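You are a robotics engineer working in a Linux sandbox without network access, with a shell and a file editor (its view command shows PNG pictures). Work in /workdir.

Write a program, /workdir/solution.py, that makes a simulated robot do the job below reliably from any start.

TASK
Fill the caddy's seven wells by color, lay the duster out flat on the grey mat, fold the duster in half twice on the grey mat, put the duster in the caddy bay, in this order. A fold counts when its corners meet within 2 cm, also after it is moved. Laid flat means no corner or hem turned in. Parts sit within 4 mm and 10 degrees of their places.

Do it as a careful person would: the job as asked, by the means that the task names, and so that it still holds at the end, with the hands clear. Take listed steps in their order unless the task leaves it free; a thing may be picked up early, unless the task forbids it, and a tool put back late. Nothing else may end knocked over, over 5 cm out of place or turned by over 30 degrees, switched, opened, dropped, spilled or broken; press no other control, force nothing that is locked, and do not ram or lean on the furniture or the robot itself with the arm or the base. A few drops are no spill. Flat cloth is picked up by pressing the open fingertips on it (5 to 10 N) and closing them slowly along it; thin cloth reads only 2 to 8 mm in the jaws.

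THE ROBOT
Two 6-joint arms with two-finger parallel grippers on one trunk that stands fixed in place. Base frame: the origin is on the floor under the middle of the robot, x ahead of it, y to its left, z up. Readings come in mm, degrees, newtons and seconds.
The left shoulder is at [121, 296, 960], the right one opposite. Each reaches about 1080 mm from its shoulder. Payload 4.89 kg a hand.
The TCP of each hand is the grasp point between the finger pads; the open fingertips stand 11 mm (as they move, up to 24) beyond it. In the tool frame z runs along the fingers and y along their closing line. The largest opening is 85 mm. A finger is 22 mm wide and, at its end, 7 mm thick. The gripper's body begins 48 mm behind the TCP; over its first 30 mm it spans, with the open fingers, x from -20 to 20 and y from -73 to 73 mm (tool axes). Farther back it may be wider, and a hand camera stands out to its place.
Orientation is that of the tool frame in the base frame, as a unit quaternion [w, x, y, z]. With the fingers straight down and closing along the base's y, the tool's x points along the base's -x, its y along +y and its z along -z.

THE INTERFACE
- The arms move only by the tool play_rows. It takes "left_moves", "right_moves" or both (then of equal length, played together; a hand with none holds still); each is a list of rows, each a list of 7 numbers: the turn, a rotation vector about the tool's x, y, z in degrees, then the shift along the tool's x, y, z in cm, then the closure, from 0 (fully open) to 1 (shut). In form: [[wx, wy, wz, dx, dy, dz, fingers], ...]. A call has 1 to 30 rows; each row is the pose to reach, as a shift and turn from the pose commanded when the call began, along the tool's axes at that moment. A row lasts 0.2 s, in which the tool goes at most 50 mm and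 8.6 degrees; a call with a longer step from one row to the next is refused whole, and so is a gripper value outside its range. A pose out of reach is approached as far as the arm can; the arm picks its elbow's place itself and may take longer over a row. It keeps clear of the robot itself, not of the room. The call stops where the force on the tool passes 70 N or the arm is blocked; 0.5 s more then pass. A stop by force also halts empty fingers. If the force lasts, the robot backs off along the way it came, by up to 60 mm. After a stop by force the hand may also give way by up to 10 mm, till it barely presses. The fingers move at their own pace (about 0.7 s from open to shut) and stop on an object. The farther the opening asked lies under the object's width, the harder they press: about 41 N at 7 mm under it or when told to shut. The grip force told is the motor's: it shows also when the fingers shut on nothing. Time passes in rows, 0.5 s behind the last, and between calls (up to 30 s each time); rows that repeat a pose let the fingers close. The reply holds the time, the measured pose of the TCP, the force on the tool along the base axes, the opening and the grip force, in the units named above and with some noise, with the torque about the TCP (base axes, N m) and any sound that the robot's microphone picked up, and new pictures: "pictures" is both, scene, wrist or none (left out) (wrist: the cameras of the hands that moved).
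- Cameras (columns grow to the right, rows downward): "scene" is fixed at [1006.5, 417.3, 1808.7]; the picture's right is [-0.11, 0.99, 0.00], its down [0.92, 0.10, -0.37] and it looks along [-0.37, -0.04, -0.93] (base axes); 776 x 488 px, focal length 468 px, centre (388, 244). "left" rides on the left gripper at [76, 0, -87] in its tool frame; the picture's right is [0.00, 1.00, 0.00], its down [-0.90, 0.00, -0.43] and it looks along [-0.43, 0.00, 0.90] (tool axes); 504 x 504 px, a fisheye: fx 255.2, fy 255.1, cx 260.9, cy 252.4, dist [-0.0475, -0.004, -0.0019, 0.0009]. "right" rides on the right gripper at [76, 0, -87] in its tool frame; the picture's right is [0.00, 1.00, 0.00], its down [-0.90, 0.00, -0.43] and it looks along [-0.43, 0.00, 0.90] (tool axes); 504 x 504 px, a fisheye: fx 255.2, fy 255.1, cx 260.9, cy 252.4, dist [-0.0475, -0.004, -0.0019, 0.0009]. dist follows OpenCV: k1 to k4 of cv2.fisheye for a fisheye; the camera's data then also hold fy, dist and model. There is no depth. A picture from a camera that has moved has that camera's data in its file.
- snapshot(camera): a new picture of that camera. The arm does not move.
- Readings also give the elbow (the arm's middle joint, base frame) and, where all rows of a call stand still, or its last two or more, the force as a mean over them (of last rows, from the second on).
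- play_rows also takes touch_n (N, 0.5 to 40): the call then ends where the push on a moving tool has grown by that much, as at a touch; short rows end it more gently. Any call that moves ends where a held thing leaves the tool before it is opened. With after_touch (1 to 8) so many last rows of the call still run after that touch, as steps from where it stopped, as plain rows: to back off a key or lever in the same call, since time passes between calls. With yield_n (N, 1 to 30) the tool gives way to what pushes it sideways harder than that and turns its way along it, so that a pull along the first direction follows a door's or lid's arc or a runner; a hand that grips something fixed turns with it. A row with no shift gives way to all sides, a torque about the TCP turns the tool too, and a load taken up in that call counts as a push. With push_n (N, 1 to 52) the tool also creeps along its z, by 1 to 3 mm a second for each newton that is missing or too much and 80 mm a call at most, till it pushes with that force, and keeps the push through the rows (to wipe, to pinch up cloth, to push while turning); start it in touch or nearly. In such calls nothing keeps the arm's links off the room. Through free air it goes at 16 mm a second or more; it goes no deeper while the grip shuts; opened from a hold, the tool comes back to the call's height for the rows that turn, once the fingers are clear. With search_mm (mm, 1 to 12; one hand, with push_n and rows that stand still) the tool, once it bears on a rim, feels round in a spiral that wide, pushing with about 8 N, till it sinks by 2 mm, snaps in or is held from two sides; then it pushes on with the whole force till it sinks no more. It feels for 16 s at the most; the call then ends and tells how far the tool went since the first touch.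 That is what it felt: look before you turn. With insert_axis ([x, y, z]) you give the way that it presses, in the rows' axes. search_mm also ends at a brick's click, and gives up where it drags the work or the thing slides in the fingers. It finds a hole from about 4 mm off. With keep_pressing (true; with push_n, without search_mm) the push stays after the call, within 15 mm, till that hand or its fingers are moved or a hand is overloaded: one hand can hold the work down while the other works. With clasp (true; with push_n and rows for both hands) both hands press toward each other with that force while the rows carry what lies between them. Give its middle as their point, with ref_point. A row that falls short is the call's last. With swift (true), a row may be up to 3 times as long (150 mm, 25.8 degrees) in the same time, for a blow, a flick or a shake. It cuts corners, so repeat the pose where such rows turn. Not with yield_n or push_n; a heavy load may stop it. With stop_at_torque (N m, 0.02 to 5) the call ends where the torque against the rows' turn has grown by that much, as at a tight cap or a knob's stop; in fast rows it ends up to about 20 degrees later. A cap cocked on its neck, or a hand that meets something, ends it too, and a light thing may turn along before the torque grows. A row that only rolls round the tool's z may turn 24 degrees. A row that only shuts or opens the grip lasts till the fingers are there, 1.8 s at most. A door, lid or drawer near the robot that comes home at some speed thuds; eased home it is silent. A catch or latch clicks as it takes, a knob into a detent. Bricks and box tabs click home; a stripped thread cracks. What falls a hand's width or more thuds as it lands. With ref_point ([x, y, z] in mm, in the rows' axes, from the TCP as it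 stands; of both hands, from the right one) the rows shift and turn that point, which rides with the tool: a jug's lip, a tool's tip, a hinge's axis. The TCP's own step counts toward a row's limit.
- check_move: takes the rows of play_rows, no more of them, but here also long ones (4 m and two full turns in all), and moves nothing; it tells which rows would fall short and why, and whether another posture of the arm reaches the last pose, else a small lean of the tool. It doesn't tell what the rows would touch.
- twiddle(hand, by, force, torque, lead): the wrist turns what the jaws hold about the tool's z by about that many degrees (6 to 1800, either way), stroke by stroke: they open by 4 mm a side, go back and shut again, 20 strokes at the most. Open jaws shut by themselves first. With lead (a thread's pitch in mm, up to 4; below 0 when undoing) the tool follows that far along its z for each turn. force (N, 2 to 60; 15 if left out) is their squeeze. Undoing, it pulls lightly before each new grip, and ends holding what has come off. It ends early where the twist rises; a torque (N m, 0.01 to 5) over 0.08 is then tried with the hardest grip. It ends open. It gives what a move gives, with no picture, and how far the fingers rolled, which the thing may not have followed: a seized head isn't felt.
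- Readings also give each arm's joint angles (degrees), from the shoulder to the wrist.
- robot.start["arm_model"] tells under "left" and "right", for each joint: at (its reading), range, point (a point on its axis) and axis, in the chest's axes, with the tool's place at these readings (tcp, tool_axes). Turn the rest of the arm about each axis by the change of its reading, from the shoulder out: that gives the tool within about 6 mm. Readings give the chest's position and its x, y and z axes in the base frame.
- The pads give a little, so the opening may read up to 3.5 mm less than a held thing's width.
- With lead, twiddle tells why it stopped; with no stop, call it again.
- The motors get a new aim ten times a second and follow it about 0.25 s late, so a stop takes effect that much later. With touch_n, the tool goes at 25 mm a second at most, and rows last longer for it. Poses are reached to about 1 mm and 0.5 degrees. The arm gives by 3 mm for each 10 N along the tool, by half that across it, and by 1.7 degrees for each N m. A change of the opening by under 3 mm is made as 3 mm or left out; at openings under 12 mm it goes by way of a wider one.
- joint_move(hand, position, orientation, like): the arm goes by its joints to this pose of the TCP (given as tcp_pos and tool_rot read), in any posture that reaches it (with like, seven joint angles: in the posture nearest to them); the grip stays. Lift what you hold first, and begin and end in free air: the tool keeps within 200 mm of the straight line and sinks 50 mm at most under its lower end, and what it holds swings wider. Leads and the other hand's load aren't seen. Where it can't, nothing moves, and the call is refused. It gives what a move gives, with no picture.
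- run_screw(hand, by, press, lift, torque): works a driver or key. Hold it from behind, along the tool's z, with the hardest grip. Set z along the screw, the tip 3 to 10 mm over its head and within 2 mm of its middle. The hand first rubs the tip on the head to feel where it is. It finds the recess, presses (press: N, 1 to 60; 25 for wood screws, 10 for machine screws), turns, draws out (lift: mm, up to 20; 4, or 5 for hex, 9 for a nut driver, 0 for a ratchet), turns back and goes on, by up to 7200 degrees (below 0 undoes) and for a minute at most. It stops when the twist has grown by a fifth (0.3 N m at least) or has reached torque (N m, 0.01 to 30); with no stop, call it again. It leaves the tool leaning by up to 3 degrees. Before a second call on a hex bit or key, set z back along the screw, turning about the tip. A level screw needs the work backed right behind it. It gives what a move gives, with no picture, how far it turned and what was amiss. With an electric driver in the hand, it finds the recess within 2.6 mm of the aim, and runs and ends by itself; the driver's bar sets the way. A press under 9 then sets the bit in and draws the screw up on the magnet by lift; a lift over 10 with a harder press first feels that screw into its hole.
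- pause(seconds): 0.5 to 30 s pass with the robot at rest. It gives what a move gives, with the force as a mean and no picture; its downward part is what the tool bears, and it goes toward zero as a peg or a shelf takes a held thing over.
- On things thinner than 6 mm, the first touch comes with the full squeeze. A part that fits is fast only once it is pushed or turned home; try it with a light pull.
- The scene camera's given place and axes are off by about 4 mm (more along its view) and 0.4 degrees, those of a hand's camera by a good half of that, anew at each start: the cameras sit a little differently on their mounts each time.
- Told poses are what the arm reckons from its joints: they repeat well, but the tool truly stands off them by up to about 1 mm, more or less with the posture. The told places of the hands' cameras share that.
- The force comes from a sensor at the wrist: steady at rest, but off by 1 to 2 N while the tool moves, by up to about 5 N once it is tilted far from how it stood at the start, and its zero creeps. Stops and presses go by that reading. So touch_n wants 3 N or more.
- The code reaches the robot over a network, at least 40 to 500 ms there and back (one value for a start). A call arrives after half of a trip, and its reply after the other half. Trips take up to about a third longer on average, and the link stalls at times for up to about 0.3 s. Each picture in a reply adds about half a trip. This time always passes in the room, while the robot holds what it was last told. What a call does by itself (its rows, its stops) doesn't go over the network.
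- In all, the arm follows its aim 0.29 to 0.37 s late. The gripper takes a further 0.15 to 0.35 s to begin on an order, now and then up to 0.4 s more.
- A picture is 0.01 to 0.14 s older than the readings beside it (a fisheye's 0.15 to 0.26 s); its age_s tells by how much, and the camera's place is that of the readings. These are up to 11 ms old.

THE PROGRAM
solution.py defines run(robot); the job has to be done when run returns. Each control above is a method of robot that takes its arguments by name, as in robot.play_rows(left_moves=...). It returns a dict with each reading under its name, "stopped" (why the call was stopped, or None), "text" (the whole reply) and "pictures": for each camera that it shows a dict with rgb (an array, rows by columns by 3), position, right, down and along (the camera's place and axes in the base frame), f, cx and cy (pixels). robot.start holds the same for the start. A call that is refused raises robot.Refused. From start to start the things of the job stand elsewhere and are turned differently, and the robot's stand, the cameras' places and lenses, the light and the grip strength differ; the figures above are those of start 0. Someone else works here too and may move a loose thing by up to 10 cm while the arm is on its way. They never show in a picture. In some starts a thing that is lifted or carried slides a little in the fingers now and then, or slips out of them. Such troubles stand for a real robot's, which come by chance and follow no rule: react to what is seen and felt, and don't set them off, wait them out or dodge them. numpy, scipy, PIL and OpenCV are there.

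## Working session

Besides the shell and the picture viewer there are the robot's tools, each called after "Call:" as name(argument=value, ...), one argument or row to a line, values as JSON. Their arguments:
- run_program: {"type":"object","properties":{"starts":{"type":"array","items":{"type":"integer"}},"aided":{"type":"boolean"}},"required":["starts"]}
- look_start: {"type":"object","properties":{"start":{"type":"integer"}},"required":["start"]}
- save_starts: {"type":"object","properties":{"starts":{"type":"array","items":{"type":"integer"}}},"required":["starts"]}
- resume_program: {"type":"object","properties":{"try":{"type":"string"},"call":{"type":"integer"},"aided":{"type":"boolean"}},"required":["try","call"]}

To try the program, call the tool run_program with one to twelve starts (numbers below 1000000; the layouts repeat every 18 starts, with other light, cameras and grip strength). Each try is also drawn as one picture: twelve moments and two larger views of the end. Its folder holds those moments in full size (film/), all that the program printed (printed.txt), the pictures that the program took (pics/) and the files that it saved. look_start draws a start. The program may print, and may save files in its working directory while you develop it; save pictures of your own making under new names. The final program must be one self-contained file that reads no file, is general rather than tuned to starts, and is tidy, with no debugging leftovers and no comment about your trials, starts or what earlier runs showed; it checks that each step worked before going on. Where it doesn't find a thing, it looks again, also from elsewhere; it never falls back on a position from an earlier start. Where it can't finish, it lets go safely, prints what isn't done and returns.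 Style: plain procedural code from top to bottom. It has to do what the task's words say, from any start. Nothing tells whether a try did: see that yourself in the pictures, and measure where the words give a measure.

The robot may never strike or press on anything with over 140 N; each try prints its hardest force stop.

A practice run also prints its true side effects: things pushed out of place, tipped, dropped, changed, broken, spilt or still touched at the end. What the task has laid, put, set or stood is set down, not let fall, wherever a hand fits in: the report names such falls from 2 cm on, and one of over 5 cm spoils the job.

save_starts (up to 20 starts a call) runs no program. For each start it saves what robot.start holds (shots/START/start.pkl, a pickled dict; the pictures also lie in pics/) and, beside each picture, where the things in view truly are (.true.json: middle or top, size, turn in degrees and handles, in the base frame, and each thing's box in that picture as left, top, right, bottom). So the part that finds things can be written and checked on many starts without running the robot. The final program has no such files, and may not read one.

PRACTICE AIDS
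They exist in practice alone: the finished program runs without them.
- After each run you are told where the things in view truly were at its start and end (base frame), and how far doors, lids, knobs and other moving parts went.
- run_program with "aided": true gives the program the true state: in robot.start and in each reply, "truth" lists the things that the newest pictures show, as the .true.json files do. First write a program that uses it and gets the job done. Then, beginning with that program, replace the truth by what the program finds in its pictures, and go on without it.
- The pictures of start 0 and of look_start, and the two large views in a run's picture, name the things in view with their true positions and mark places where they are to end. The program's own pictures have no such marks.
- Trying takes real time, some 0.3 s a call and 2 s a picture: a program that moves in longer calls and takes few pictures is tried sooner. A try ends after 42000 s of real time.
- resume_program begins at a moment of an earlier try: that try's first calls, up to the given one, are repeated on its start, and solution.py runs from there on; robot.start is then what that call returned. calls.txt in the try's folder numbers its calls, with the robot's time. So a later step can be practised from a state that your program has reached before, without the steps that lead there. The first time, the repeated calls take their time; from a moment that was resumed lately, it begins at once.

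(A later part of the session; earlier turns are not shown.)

View /workdir/my/a.png

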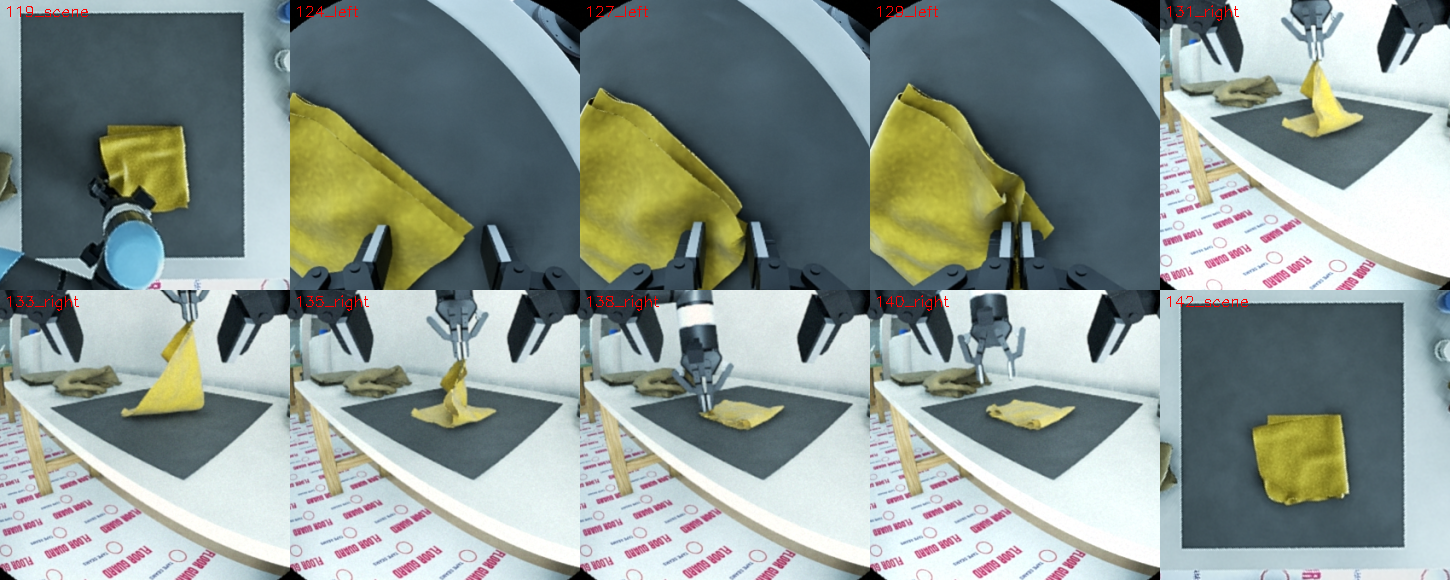

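```bash
cd /workdir; ls; ls dev; wc -l dev/*.py; cat dev/mk.sh; cat dev/core.py
```

```text
__pycache__
dev
my
pics
runs
shots
solution.py
start0
aid.py
core.py
dbg.py
e1.py
e2.py
e3.py
e4.py
kin.py
last.py
lib.py
mk.sh
old
parts.py
pv.py
see.py
show.py
t_det.py
util.py
v.py
wr.py
  113 dev/aid.py
  154 dev/core.py
   22 dev/dbg.py
   22 dev/e1.py
   15 dev/e2.py
   16 dev/e3.py
   34 dev/e4.py
   92 dev/kin.py
   11 dev/last.py
   20 dev/lib.py
  425 dev/parts.py
   10 dev/pv.py
  130 dev/see.py
   20 dev/show.py
   15 dev/t_det.py
   30 dev/util.py
    7 dev/v.py
    7 dev/wr.py
 1143 total
cd /workdir/dev; cat core.py kin.py see.py parts.py "$@" > ../solution.py; python3 -m py_compile ../solution.py
import cv2
import numpy as np
from scipy import ndimage
from scipy.optimize import least_squares, linear_sum_assignment
from scipy.spatial.transform import Rotation

HANDS = ('left', 'right')
UP = np.array([0.0, 0.0, 1.0])
LENS = np.array([76.0, 0.0, -87.0])        # hand camera, tool frame
TABLE, MAT_TOP = 720.0, 722.0
MAT_HALF = np.array([200.0, 220.0])
WALLS = np.array([715.0, 345.0])           # at the bench's end and behind it, from the mat's middle
ARM_RADIUS = 65.0
HAND_BULK = np.array([[85.0, 0.0, -92.0], [0.0, 62.0, -58.0], [0.0, -62.0, -58.0]])

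S = {}                                     # robot, newest readings and what has been found


class Trouble(Exception):
    """A step that can't be finished."""


# ---------------------------------------------------------------- geometry

def unit(v):
    v = np.asarray(v, float)
    return v / (np.linalg.norm(v) + 1e-12)


def dist(a, b):
    return np.linalg.norm(np.asarray(a)[..., :2] - np.asarray(b)[..., :2], axis=-1)


def at(xy, z):
    return np.array([xy[0], xy[1], z], float)


def heading(deg):
    return np.array([np.cos(np.radians(deg)), np.sin(np.radians(deg))])


def bearing(v):
    return float(np.degrees(np.arctan2(v[1], v[0])))


def wrap(deg):
    return (deg + 180.0) % 360.0 - 180.0


def axes(deg):
    """Rows: the x and y directions of a frame turned by `deg`."""
    return np.array([heading(deg), heading(deg + 90.0)])


def turn(axis, deg):
    x, y, z = unit(axis)
    K = np.array([[0.0, -z, y], [z, 0.0, -x], [-y, x, 0.0]])
    return np.eye(3) + np.sin(np.radians(deg)) * K + (1.0 - np.cos(np.radians(deg))) * K @ K


def tool_rot(yaw, tilt=0.0):
    """Fingers down, camera behind them as seen along `yaw`, fingertips swung forward by `tilt`."""
    return turn(UP, yaw) @ turn([0, 1, 0], 180.0 - tilt)


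def reach_rot(yaw, tilt):
    """Fingertips swung toward `yaw` by `tilt`, with the camera above them."""
    return tool_rot(yaw + 180.0, -tilt)


# ---------------------------------------------------------------- readings and moves, in the bench's frame

def to_bench(p):
    return S['bench'] @ (np.asarray(p, float) - S['origin'])


def note(reply):
    S['now'].update({k: v for k, v in reply.items() if k != 'pictures'})
    return reply


def pose(hand):
    w, x, y, z = S['now'][hand + '_tool_rot']
    return to_bench(S['now'][hand + '_tcp_pos']), S['bench'] @ Rotation.from_quat([x, y, z, w]).as_matrix()


def width(hand):
    return S['now'][hand + '_grip_width']


def force(hand):
    return S['bench'] @ S['now'][hand + '_force']


def closure(opening):
    return float(np.clip(1.0 - opening / 85.0, 0.0, 1.0))


def finger_length(opening):
    """How far the fingertips stand beyond the TCP."""
    return float(np.interp(opening, [0, 20, 42, 60, 85], [23.5, 23.3, 21.8, 18.5, 10.7]))


def sample(hand, stops, speed):
    """Poses and openings, one for each row, along straight legs through `stops` (place, rotation, opening, rows)."""
    p, R = pose(hand)
    w = S['opening'][hand]
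    rows = []
    for stop in stops:
        q, Q, v, n = (old if new is None else new for old, new in zip((p, R, w, 1), (*stop, None, None, None)))
        spin = Rotation.from_matrix(R.T @ Q).as_rotvec()
        n = int(np.ceil(max(n, np.linalg.norm(q - p) / (0.2 * speed), np.degrees(np.linalg.norm(spin)) / 8.0)))
        rows += [(p + t * (q - p), R @ Rotation.from_rotvec(t * spin).as_matrix(), w + t * (v - w)) for t in np.arange(1, n + 1) / n]
        p, R, w = q, Q, v
    return rows


def play(tracks, **options):
    """Plays the rows of one or both hands; tells whether they all ran."""
    n = max(len(track) for track in tracks.values())
    for first in range(0, n, 30):
        moves = {}
        for hand, track in tracks.items():
            p, R = pose(hand)
            rows = (track + [track[-1]] * n)[first:min(first + 30, n)]
            moves[hand + '_moves'] = [[*np.degrees(Rotation.from_matrix(R.T @ Q).as_rotvec()).tolist(), *(R.T @ (q - p) / 10).tolist(), closure(w)]
                                      for q, Q, w in rows]
            S['opening'][hand] = rows[-1][2]
        reply = note(S['robot'].play_rows(**moves, **options))
        if reply['stopped'] or 'short by' in reply['text']:
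            if not options: log('SHORT', (reply['stopped'] or '')[:70], [l[-130:] for l in reply['text'].split('\n') if 'short by' in l]) #DBG
            return False
    return True


def move(hand, *stops, speed=220.0, **options):
    return play({hand: sample(hand, stops, speed)}, **options)


def placed(pic):
    """A picture with its camera's place and axes in the bench's frame."""
    return {**pic, 'position': to_bench(pic['position']), **{k: S['bench'] @ pic[k] for k in ('right', 'down', 'along')}}


def snap(camera):
    pic = placed(note(S['robot'].snapshot(camera=camera))['pictures'][camera])
    pic['position'] = pic['position'] + S['lens_shift'][camera] @ [pic['right'], pic['down'], pic['along']]
    return pic


def begin(robot):
    S.update(robot=robot, now=dict(robot.start), origin=np.zeros(3), bench=np.eye(3), arms=read_arms(robot.start))
    S['opening'] = {hand: width(hand) for hand in HANDS}
    S['lens_shift'] = {camera: np.zeros(3) for camera in (*HANDS, 'scene')}
```

```bash
cd /workdir; cat dev/kin.py dev/see.py
```

```text
def read_arms(start):
    """Link lengths of both arms, from the arm model."""
    arms = {}
    for hand, model in start['arm_model'].items():
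        pts = np.array(model['point']) + start['chest position']
        n = np.array(model['axis'][1])
        flat = lambda v: np.linalg.norm(v - (v @ n) * n)
        along = np.array(model['axis'][5])
        tool_z = np.array(model['axis'][6])
        wrist = pts[5] + ((pts[6] - pts[5]) @ along) * along
        arms[hand] = dict(base=pts[0], side=(wrist - pts[0]) @ n, upper=flat(pts[3] - pts[1]), fore=flat(pts[4] - pts[3]),
                          neck=flat(wrist - pts[4]), hand=abs((np.array(model['tcp']) + start['chest position'] - wrist) @ tool_z))
    return arms


def posture(hand, p, R):
    """Spare reach (mm), roll of the last joint (degrees) and the arm's joints as points, elbow up."""
    arm = S['arms'][hand]
    base = to_bench(arm['base'])
    wrist = p - arm['hand'] * R[:, 2]
    d = wrist - base
    phi = np.arctan2(d[1], d[0]) - np.arcsin(np.clip(arm['side'] / np.hypot(d[0], d[1]), -1, 1))
    out, n = np.array([np.cos(phi), np.sin(phi), 0.0]), np.array([-np.sin(phi), np.cos(phi), 0.0])
    u = unit(np.cross(R[:, 2], n))
    e = wrist - arm['neck'] * u - base
    r, h = e @ out, e[2]
    span = np.hypot(r, h)
    a, b = arm['upper'], arm['fore']
    rise = np.arctan2(h, r) + np.arccos(np.clip((a * a + span * span - b * b) / (2 * a * span), -1, 1))
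    elbow = base + a * (np.cos(rise) * out + np.sin(rise) * UP)
    roll = np.degrees(np.arctan2(R[:, 1] @ -u, R[:, 0] @ -u))
    return a + b - span, roll, [base, elbow, base + r * out + h * UP, wrist - arm['neck'] * u, wrist, p]


def travel(hand, p, R, opening=None, speed=240.0):
    """Straight to a pose through free air, rolling the way that the last joint allows."""
    p0, R0 = pose(hand)
    r0, r1 = posture(hand, p0, R0)[1], posture(hand, p, R)[1]
    n = int(abs(r1 - r0) // 24) + 1
    stops = []
    for t in np.arange(1, n) / n:
        q, z = p0 + t * (p - p0), unit(R0[:, 2] + t * (R[:, 2] - R0[:, 2]))
        y = unit(np.cross(z, [1.0, 0.0, 0.0]))
        Q = np.column_stack([np.cross(y, z), y, z])
        stops.append((q, Q @ turn(UP, posture(hand, q, Q)[1] - r0 - t * (r1 - r0)), opening))
    return move(hand, *stops, (p, R, opening), speed=speed)


def margin(hand, p, R):
    """How far (mm) a pose stays from the arm's limits and from the walls."""
    spare, roll, joints = posture(hand, p, R)
    arm = np.array(joints[1:5])[:, :2] + ARM_RADIUS
    bulk = (p + HAND_BULK @ R.T)[:, :2] + 22.0
    return min(spare - 6.0, 2.0 * (169.0 - abs(roll)), np.min(WALLS - arm), np.min(WALLS - bulk))


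def shoulder(hand):
    return to_bench(S['arms'][hand]['base'])


def park(hand):
    """Draws a hand back from the bench, out of the other's way and of the scene camera's view."""
    yaw = 130.0 if hand == 'left' else 90.0
    p = at(shoulder(hand)[:2] + 420.0 * heading(yaw), 1050.0)
    if np.linalg.norm(pose(hand)[0] - p) > 20.0:
        travel(hand, p, tool_rot(yaw))


def look(hand):
    move(hand, (None, None, None, 1))
    return snap(hand)


def look_from(hand, spot, height, opening=None):
    """A picture of the hand's camera from about this place, the camera above the fingers."""
    ahead = bearing(spot[:2] - shoulder(hand)[:2])
    side = 1.0 if posture(hand, *pose(hand))[1] > -90.0 else -1.0
    options = []
    for short in (0.0, 60.0, 120.0, 200.0):
        for tilt in (12.0, 24.0):
            for yaw in ahead + np.arange(-90.0, 91.0, 10.0):
                R = reach_rot(yaw, tilt)
                p = at(spot[:2] - (0.25 * (height - TABLE) + short) * heading(yaw), height) - R @ LENS
                roll = posture(hand, p, R)[1]
                if margin(hand, p, R) > 0:
                    options.append((short + tilt + abs(yaw - ahead) / 3 + 40 * (roll * side < 0), p, R))
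    if not options:
        raise Trouble('a place on the bench is out of sight')
    travel(hand, *min(options, key=lambda o: o[0])[1:], opening)
    return look(hand)


def project(pic, points):
    """Pixels of points given in the base frame."""
    d = np.asarray(points, float) - pic['position']
    x, y, z = d @ pic['right'], d @ pic['down'], d @ pic['along']
    if pic.get('model') == 'fisheye':
        r = np.hypot(x, y) + 1e-9
        t = np.arctan2(r, z)
        k = np.polyval([*pic['dist'][::-1], 1.0], t * t) * t / r
        k = np.where(t < 1.08, k, 1e3)
    else:
        k = 1.0 / np.maximum(z, 1e-3)
    return np.stack([pic['cx'] + pic['f'] * k * x, pic['cy'] + pic.get('fy', pic['f']) * k * y], -1)


def colours(pic, xy, z):
    """What the picture shows at a grid of places at height z; NaN out of view."""
    uv = project(pic, np.dstack([xy, np.broadcast_to(z, xy.shape[:2])])).astype(np.float32)
    return cv2.remap(pic['rgb'].astype(np.float32), uv[..., 0], uv[..., 1], cv2.INTER_LINEAR, borderValue=(np.nan,) * 3)


def tone(rgb):
    return np.log(rgb + 25.0)


def fit_ring(pic, centre, z, radius, slack=3.0):
    """Centre, radius and edge share of the round edge nearest to a guess."""
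    centre = np.array(centre[:2], float)
    rays = heading(np.arange(0, 360, 5.0)).T
    for reach in (slack, 1.5):
        radii = radius + np.arange(-reach - 0.5, reach + 0.6, 0.125)
        patch = np.nan_to_num(np.sqrt(colours(pic, centre + rays[:, None] * radii[None, :, None], z)))
        edge = np.linalg.norm(patch[:, 8:] - patch[:, :-8], axis=2)
        edge = cv2.GaussianBlur(edge, (7, 1), 1.5)
        found, strength = radii[4:-4][edge.argmax(1)], edge.max(1)
        A = np.column_stack([rays, np.ones(len(rays))])
        trust = np.minimum(strength / 1.0, 1.0)
        fit = np.array([0.0, 0.0, np.median(found)])
        for scale in (reach, 1.0, 0.5, 0.3, 0.3, 0.3):
            w = trust / (1 + ((A @ fit - found) / scale) ** 2) + 1e-6
            fit = np.linalg.lstsq(A * w[:, None], found * w, rcond=None)[0]
        centre, radius = centre + fit[:2], fit[2]
    return centre, radius, float(np.mean((abs(A @ fit - found) < 0.6) & (strength > 0.25)))


def plan_grid(centre, half, step, yaw=0.0):
    """Places of a top view's pixels: columns along the frame's x, rows along its y."""
    xs, ys = (np.arange(-round(h / step), round(h / step) + 1) * step for h in half)
    return np.asarray(centre[:2], float) + np.dstack(np.meshgrid(xs, ys)) @ axes(yaw)


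def contrast(image, blur):
    """Light and dark against the surroundings, from -1 to 1; 0 out of view."""
    grey = tone(image.mean(2))
    seen = np.isfinite(grey).astype(np.float32)
    grey = np.nan_to_num(grey)
    around = cv2.GaussianBlur(grey, (0, 0), blur) / (cv2.GaussianBlur(seen, (0, 0), blur) + 1e-6)
    return (np.tanh((grey - around) / 0.15) * seen).astype(np.float32)


def best_match(field, grid, pattern, yaws):
    """Score, place and turn at which a pattern fits a top view best."""
    side = int(np.hypot(*pattern.shape)) // 2
    middle = (np.array(pattern.shape[::-1]) - 1) / 2
    best = (-1.0, None, None)
    for yaw in yaws:
        A = axes(yaw).T
        turned = cv2.warpAffine(pattern, np.column_stack([A, side - A @ middle]), (2 * side + 1, 2 * side + 1))
        score = cv2.filter2D(field, -1, turned, borderType=cv2.BORDER_CONSTANT) / np.sum(pattern ** 2)
        spot = np.unravel_index(score.argmax(), score.shape)
        best = max(best, (float(score[spot]), grid[spot], float(yaw)), key=lambda b: b[0])
    return best


def mat_edges(pic, centre, yaw, slack):
    """Points on the mat's outline near a guess of it, with the outward direction there."""
    along = np.linspace(-0.9, 0.9, 30)
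    sides = np.array([[1.0, 0.0], [0.0, 1.0], [-1.0, 0.0], [0.0, -1.0]])
    spots = np.concatenate([(side + along[:, None] * side[::-1]) * MAT_HALF for side in sides]) @ axes(yaw) + centre
    outward = np.repeat(sides, len(along), axis=0)
    steps = np.arange(-slack - 3, slack + 3.1, 0.5)
    strip = colours(pic, spots[:, None] + (outward @ axes(yaw))[:, None] * steps[None, :, None], MAT_TOP).mean(2)
    rise = cv2.GaussianBlur(np.nan_to_num(strip[:, 12:] - strip[:, :-12]), (9, 1), 2.0)
    good = (rise.max(1) > 25) & np.isfinite(strip).all(1)
    return (spots + outward @ axes(yaw) * steps[6:-6][rise.argmax(1)][:, None])[good], outward[good]


def fit_mat(pic, centre, yaw):
    """The mat's middle and turn from its outline, and the share of the outline that fits."""
    for slack in (14.0, 6.0):
        points, outward = mat_edges(pic, centre, yaw, slack)
        if len(points) < 20:
            return centre, yaw, 0.0
        miss = lambda v: np.sum((points - v[:2]) @ axes(v[2]).T * outward, 1) - abs(outward) @ MAT_HALF * v[3]
        fit = least_squares(miss, [*centre, yaw, 1.0], loss='cauchy', f_scale=1.5).x
        centre, yaw = fit[:2], fit[2]
    return centre, yaw, np.sum(abs(miss(fit)) < 2.5) / 120


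def find_mat(pic):
    grid = plan_grid((750.0, 150.0), (600.0, 800.0), 6.0)
    drawn = np.where((abs(plan_grid((0, 0), MAT_HALF + 36, 6.0)) < MAT_HALF).all(2), 60.0, 160.0)
    _, centre, yaw = best_match(contrast(colours(pic, grid, MAT_TOP), 3.0), grid, contrast(drawn[..., None], 3.0), np.arange(0, 180, 3))
    return fit_mat(pic, centre, yaw if heading(yaw + 90.0) @ centre > 0 else yaw - 180.0)


def without_hand(pic):
    """A hand camera's picture with the rows that show the fingers blanked."""
    rgb = pic['rgb'].astype(np.float32)
    rgb[int(pic['cy']) + 14:] = np.nan
    return {**pic, 'rgb': rgb}


def true_up(hand, pic):
    """Corrects the hand camera's sideways place by the seam between the shut fingers."""
    p, R = pose(hand)
    across, along = np.meshgrid(np.arange(-12.0, 12.0, 0.1), np.arange(-2.0, 16.0))
    points = p + np.dstack([np.full_like(across, 11.0), across, along]) @ R.T
    profile = ndimage.gaussian_filter1d(tone(colours(pic, points[..., :2], points[..., 2])).mean((0, 2)), 3.0)
    dip = np.minimum(profile[:-50], profile[50:]) - profile[25:-25]
    if dip.max() > 0.12:
        S['lens_shift'][hand][0] -= across[0, 25 + dip.argmax()]
    log('true_up', hand, dip.max().round(2), S['lens_shift']) #DBG


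def colour_gap(a, b, shade=0.4):
    """Difference of two tones, in which light and shade count by this share only."""
    d = a - b
    return np.linalg.norm(d - (1.0 - shade) * d.mean(-1, keepdims=True), axis=-1)
```

```bash
cd /workdir; cat dev/aid.py dev/e1.py dev/dbg.py dev/lib.py dev/v.py
```

```text
def setup(robot):
    begin(robot)
    for h in HANDS: S['opening'][h]=width(h) if width(h)>8 else 0.0
    m=[x for x in robot.snapshot(camera='scene')['truth'] if x['name']=='grey mat'][0]
    S['origin']=at(m['top'],0); S['bench']=turn(UP,-m['yaw'])
def corners(tag,cam='scene'):
    r=note(S['robot'].snapshot(camera=cam)); d=[x for x in r['truth'] if x['name']=='duster']
    if not d: log(tag,'unseen'); return None
    d=d[0]; C=np.array([to_bench(c) for c in d['own_corners']]); C[:,2]-=722
    log(tag,'w',width('left'),width('right'),' '.join('(%d,%d,%d)'%tuple(c.round()) for c in C),'top',d['top_z']-722,'open',d['lies_open'])
    return C[:,:2]
def tip_pose(tip,R,opening=0.0):
    return tip-R[:,2]*finger_length(opening)+UP*11*abs(R[2,0])
def grip_rot(hand,tip,closing,prev=None,lean=0.0):
    """lean: wanted bearing-wise tilt toward heading(closing+90)"""
    best=None
    for yaw,sg in ((closing+90,1),(closing-90,-1)):
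        if prev is not None and tool_rot(yaw)[:,1]@prev[:,1]<0: continue
        for tilt in range(-40,26,5):
            R=tool_rot(yaw,tilt); p=tip_pose(tip,R)
            cost=abs(tilt-sg*lean)+abs(posture(hand,p,R)[1])/20+10*max(0,8-margin(hand,p,R))
            if best is None or cost<best[0]: best=(cost,R)
    return best[1]
def together(stops,speed=150.,**o):
    """stops: list of ({hand:(p,R,opening)},rows)"""
    hands={h for st,_ in stops for h in st}
    cur={h:(*pose(h),S['opening'][h]) for h in hands}; legs={h:[] for h in hands}
    for st,n in stops:
        nxt={h:tuple(c if x is None else x for c,x in zip(cur[h],(*st.get(h,()),None,None,None))) for h in hands}
        for h in hands:
            n=max(n,np.linalg.norm(nxt[h][0]-cur[h][0])/(0.2*speed),np.degrees(Rotation.from_matrix(cur[h][1].T@nxt[h][1]).magnitude())/8)
        for h in hands: legs[h].append((*nxt[h],np.ceil(n)))
        cur=nxt
    return play({h:sample(h,legs[h],speed) for h in hands},**o)
def pinch(G,w=45.,push=7.,rows=8,z=722.):
    """G: {hand:(xy,R)}"""
    P={h:tip_pose(at(xy,z),R,w) for h,(xy,R) in G.items()}
    for h in G: travel(h,P[h]+80*UP,G[h][1],w)
    together([({h:(P[h]+22*UP,) for h in G},1),({h:(P[h]+6*UP,) for h in G},3)])
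    if not together([({h:() for h in G},7),({h:(None,None,0.) for h in G},rows),({},2)],push_n=push):
        together([({h:(None,None,0.) for h in G},1),({},3)],push_n=push)
    log('  pinch',[(round(pose(h)[0][2]-tip_pose(at(G[h][0],z),G[h][1])[2],1),round(force(h)[2],1),width(h)) for h in G])
def carry(path,speed=120.):
    """path: list of ({hand:tip},closing)"""
    Rs={h:pose(h)[1] for h in path[0][0]}; st=[]
    for tips,cl in path:
        Rs={h:grip_rot(h,tips[h],cl,Rs[h]) for h in tips}
        st.append(({h:(tip_pose(tips[h],Rs[h]),Rs[h]) for h in tips},1))
    return together(st,speed)
def release(hands,w=30.,away=(0,0,60)):
    together([({h:(None,None,w) for h in hands},3),({},2),({h:(pose(h)[0]+away,) for h in hands},4)])
def scoop(h,hem,f,bite=32.,w=48.,roll=8.,push=7.,rows=10,z=722.,R0=None):
    pin=at(hem+f*bite,z); F=at(f,0)
    R=grip_rot(h,pin,bearing(f)) if R0 is None else R0
    R=turn(np.cross(UP,F),-roll)@R
    y=R[:,1]*np.sign(R[:,1]@F)
    tcp=lambda w: tip_pose(pin+2*UP-y*w/2,R,w)
    p=tcp(w)
    travel(h,p+70*UP,R,w); move(h,(p+14*UP,R,w,2))
    move(h,(p-8*UP,R,w,4),touch_n=4)
    z0=pose(h)[0][2]-p[2]
    ok=move(h,(None,None,w,3),*[(at(tcp(w*t),p[2]+z0),R,w*t) for t in np.linspace(1,0,rows+1)[1:]],(None,None,0.,2),push_n=push)
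    if not ok: move(h,(None,None,0.,1),(None,None,0.,3),push_n=push)
    log('  scoop touch %.1f end %.1f f %.1f w %.1f'%(z0,pose(h)[0][2]-tcp(0)[2],force(h)[2],width(h)),ok)
    return R
def torque(h): return S['bench']@S['now'][h+'_torque']
def scoop2(h,hem,f,bite=32.,w=44.,d=2.0,push=8.,rows=10,z=722.,R0=None,probe=False,maxroll=8.):
    pin=at(hem+f*bite,z); F=at(f,0); A=np.cross(UP,F)
    R0=grip_rot(h,pin,bearing(f)) if R0 is None else R0
    def stop(w,d,dz=0):
        R=turn(A,-min(maxroll,np.degrees(np.arctan2(d,w+7))))@R0
        y=R[:,1]*np.sign(R[:,1]@F)
        return tip_pose(pin+(2+dz)*UP-y*w/2,R,w),R,w
    travel(h,*stop(w,d,70)); move(h,stop(w,d,14),(None,None,None,3))
    t0=torque(h); f0=force(h)
    move(h,(*stop(w,d,-8),4),touch_n=4)
    dz=pose(h)[0][2]-stop(w,d)[0][2]
    share=lambda:'F %.1f lever %.0f z %.1f'%((force(h)-f0)[2],-1000*((torque(h)-t0)@A)/(force(h)-f0)[2],pose(h)[0][2]-stop(w,d)[0][2])
    if probe:
        for dd in (0,1,1.5,2,2.5,3,4,d):
            p,R,_=stop(w,dd); move(h,(at(p,pose(h)[0][2]),R,w,2),(None,None,None,7),push_n=push); log('  d',dd,share())
    else:
        move(h,(None,None,w,5),push_n=push); log('  pressed',share())
    zz=pose(h)[0][2]
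    ok=move(h,*[(at(stop(w*t,d)[0],zz),*stop(w*t,d)[1:]) for t in np.linspace(1,0,rows+1)[1:]],(None,None,0.,2),push_n=push)
    if not ok: move(h,(None,None,0.,1),(None,None,0.,3),push_n=push)
    log('  scoop',bite,w,d,share(),width(h),ok)
    return pose(h)[1]
def watch(h,spot,yaw,d=330.,z=860.):
    R=tool_rot(yaw,52.); travel(h,at(np.array(spot)-d*heading(yaw),z)-R@LENS,R,85.)
def yellow(rgb):
    return (np.minimum(rgb[...,0],rgb[...,1])-rgb[...,2])/(np.maximum(rgb[...,0],rgb[...,1])+20.)
def hem_at(pic,spot,out,z=723.):
    """where the yellow ends along `out` through spot"""
    g=plan_grid(spot,(30.,8.),0.5,bearing(out)); y=np.nan_to_num(yellow(colours(pic,g,z))).mean(0)
    k=np.argmax(-np.convolve(y,[1,1,1,1,0,-1,-1,-1,-1],'valid'))+4
    return g[16,k]
def carry2(path,speed=120.):
    """path: list of offsets from the present pose, same for both hands"""
    P={h:pose(h) for h in HANDS}
    return together([({h:(P[h][0]+d,P[h][1]) for h in HANDS},1) for d in np.array(path,float)],speed)
def shut(h,rows=8,push=8.):
    if not move(h,(None,None,None,5),(None,None,0.,rows),(None,None,None,2),push_n=push): move(h,(None,None,0.,4),push_n=push)
def finish2(h,g):
    carry2([(0,0,45)]); corners('50',h)
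    carry2([(-50,-10,50)])
    carry2([(-50,-10,65)]); corners('165',h); snap(g)
    carry2([(30,0,-40),(170,0,-150)]); corners('down',h)
    release(HANDS)
    for h in HANDS[::-1]: park(h)
    corners('end')


def run(robot):
    setup(robot)
    h='left'; g='right'
    c=np.array([-46.,-134.]); d=heading(47.); D=at(d,0)
    p,R=pose(h); move(h,(p-D*15+UP*5,),(p-D*15+UP*50,))
    R0=tool_rot(47.+90,0.)
    def st(w,z,roll):
        R=turn(np.cross(UP,D),-roll)@R0; y=R[:,1]*np.sign(R[:,1]@D)
        pin=at(c+d*42,722+z)
        return tip_pose(pin-y*w/2+UP*(w+7)*np.sin(np.radians(roll)),R,w),R,w
    travel(h,*st(56,50,6.)); move(h,st(56,20,6.),(*st(56,5,6.),3)); move(h,(None,None,None,6),push_n=4.); corners('down',h)
    z=pose(h)[0][2]; log(pose(h)[0]-st(56,0,6.)[0])
    for ws in ((50,44,38,32,26),(20,15,10,5,0)):
        move(h,*[(at(st(w,0,6.)[0],pose(h)[0][2]),None,w,2) for w in ws],(None,None,None,2),push_n=4.); corners(ws[-1],h)
    p,R=pose(h); tip=lambda s,z:(p+at(d*s,z),R)
    move(h,tip(10,50),tip(50,130),speed=100); corners('130',g)
    move(h,tip(120,190),speed=100); corners('190',g)
    move(h,tip(120,160),tip(80,110),speed=100); corners('110',g)
    move(h,tip(20,40),tip(-10,5),speed=100); corners('down',g)
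    release([h],50.); corners('rel',g); park(h); corners('end')


import time
T0=time.time()
def log(*a):
    with open('log.txt','a') as f: print('%4d'%S['now'].get('clock',0),*a,file=f)
def tr(name):
    return [x for x in S['now'].get('truth') or [] if x['name'] in name]
def dbg_part(xy,R):
    T=[to_bench(x['centre'])[:2] for x in tr(('paint pot','wax stick'))]
    if T:
        d=xy-min(T,key=lambda t:dist(t,xy)); log('  seen-true along,left',(axes(bearing(R[:,2]))@d).round(1))
def dbg_parts():
    if 'truth' not in S['now']: return
    S['now'].update(truth=S['robot'].snapshot(camera='scene').get('truth'))
    log('  parts',[(int(x['size'][0]),to_bench(x['centre']).round().astype(int).tolist(),x['tilt']) for x in tr(('paint pot','wax stick'))])
DROP=set()
def dbg_drop(hand,k):
    if k not in DROP: return False
    DROP.discard(k); p,R=pose(hand)
    move(hand,(p,turn(at(heading(bearing(R[:,2])+30+S['now']['clock']*37%120),0),-34 if k<3 else -20)@R)); move(hand,(None,None,width(hand)+8,1),(None,None,None,4)); move(hand,(p,R,0.0)); return True
np.set_printoptions(precision=2,suppress=True,linewidth=170,legacy='1.25')
import sys,glob,re
sys.path.insert(0,'/workdir/dev')
from util import load_start,truth,load_pic,ortho,save,grid
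for _f in ('core','kin','see','parts'): exec(open('/workdir/dev/%s.py'%_f).read())
np.set_printoptions(precision=2,suppress=True,linewidth=170)
def matframe(i):
    m=[x for x in truth(i%18) if x['name']=='grey mat'][0]; c=np.array(m['top'][:2]); E=np.array([heading(m['yaw']),heading(m['yaw']+90)])
    return (lambda x,y: c+np.array([x,y])@E),(lambda p:E@(np.array(p[:2])-c)),c,m['yaw']
def pics(run,kind='wrist'):
    fs=sorted(glob.glob(run+'/pics/*.png'),key=lambda f:int(f.split('/')[-1].split('_')[0]))
    return [f for f in fs if ('scene' in f)==(kind=='scene') and not f.split('/')[-1].startswith('000')]
class Fake: pass
def fake(i,bench=True):
    r=Fake(); r.start=load_start(i%18); S.clear(); begin(r)
    if bench:
        _,_,c,yaw=matframe(i); S['origin']=at(c,0); S['bench']=turn(UP,-yaw)
    return r
def bpic(f): return placed(load_pic(f))
def log(*a): print(*a)
np.set_printoptions(legacy='1.25')
import sys
from show import *
# v.py RUN[:start] [first last cols size] : scene pics as plan, wrist pics raw
a=sys.argv[1].split(':'); run=glob.glob('/workdir/runs/%03d_*%s'%(int(a[0]),(a+[''])[1]))[0]
x=[int(v) for v in sys.argv[2:6]]; x+= [1,999,4,330][len(x):]
show(run,*x,only=(sys.argv[6:]+[None])[0],xr=(-240,280),yr=(-280,240))
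print(''.join(l[:170].rstrip('\n')+'\n' for l in open(run+'/log.txt').readlines()[-45:]))
```

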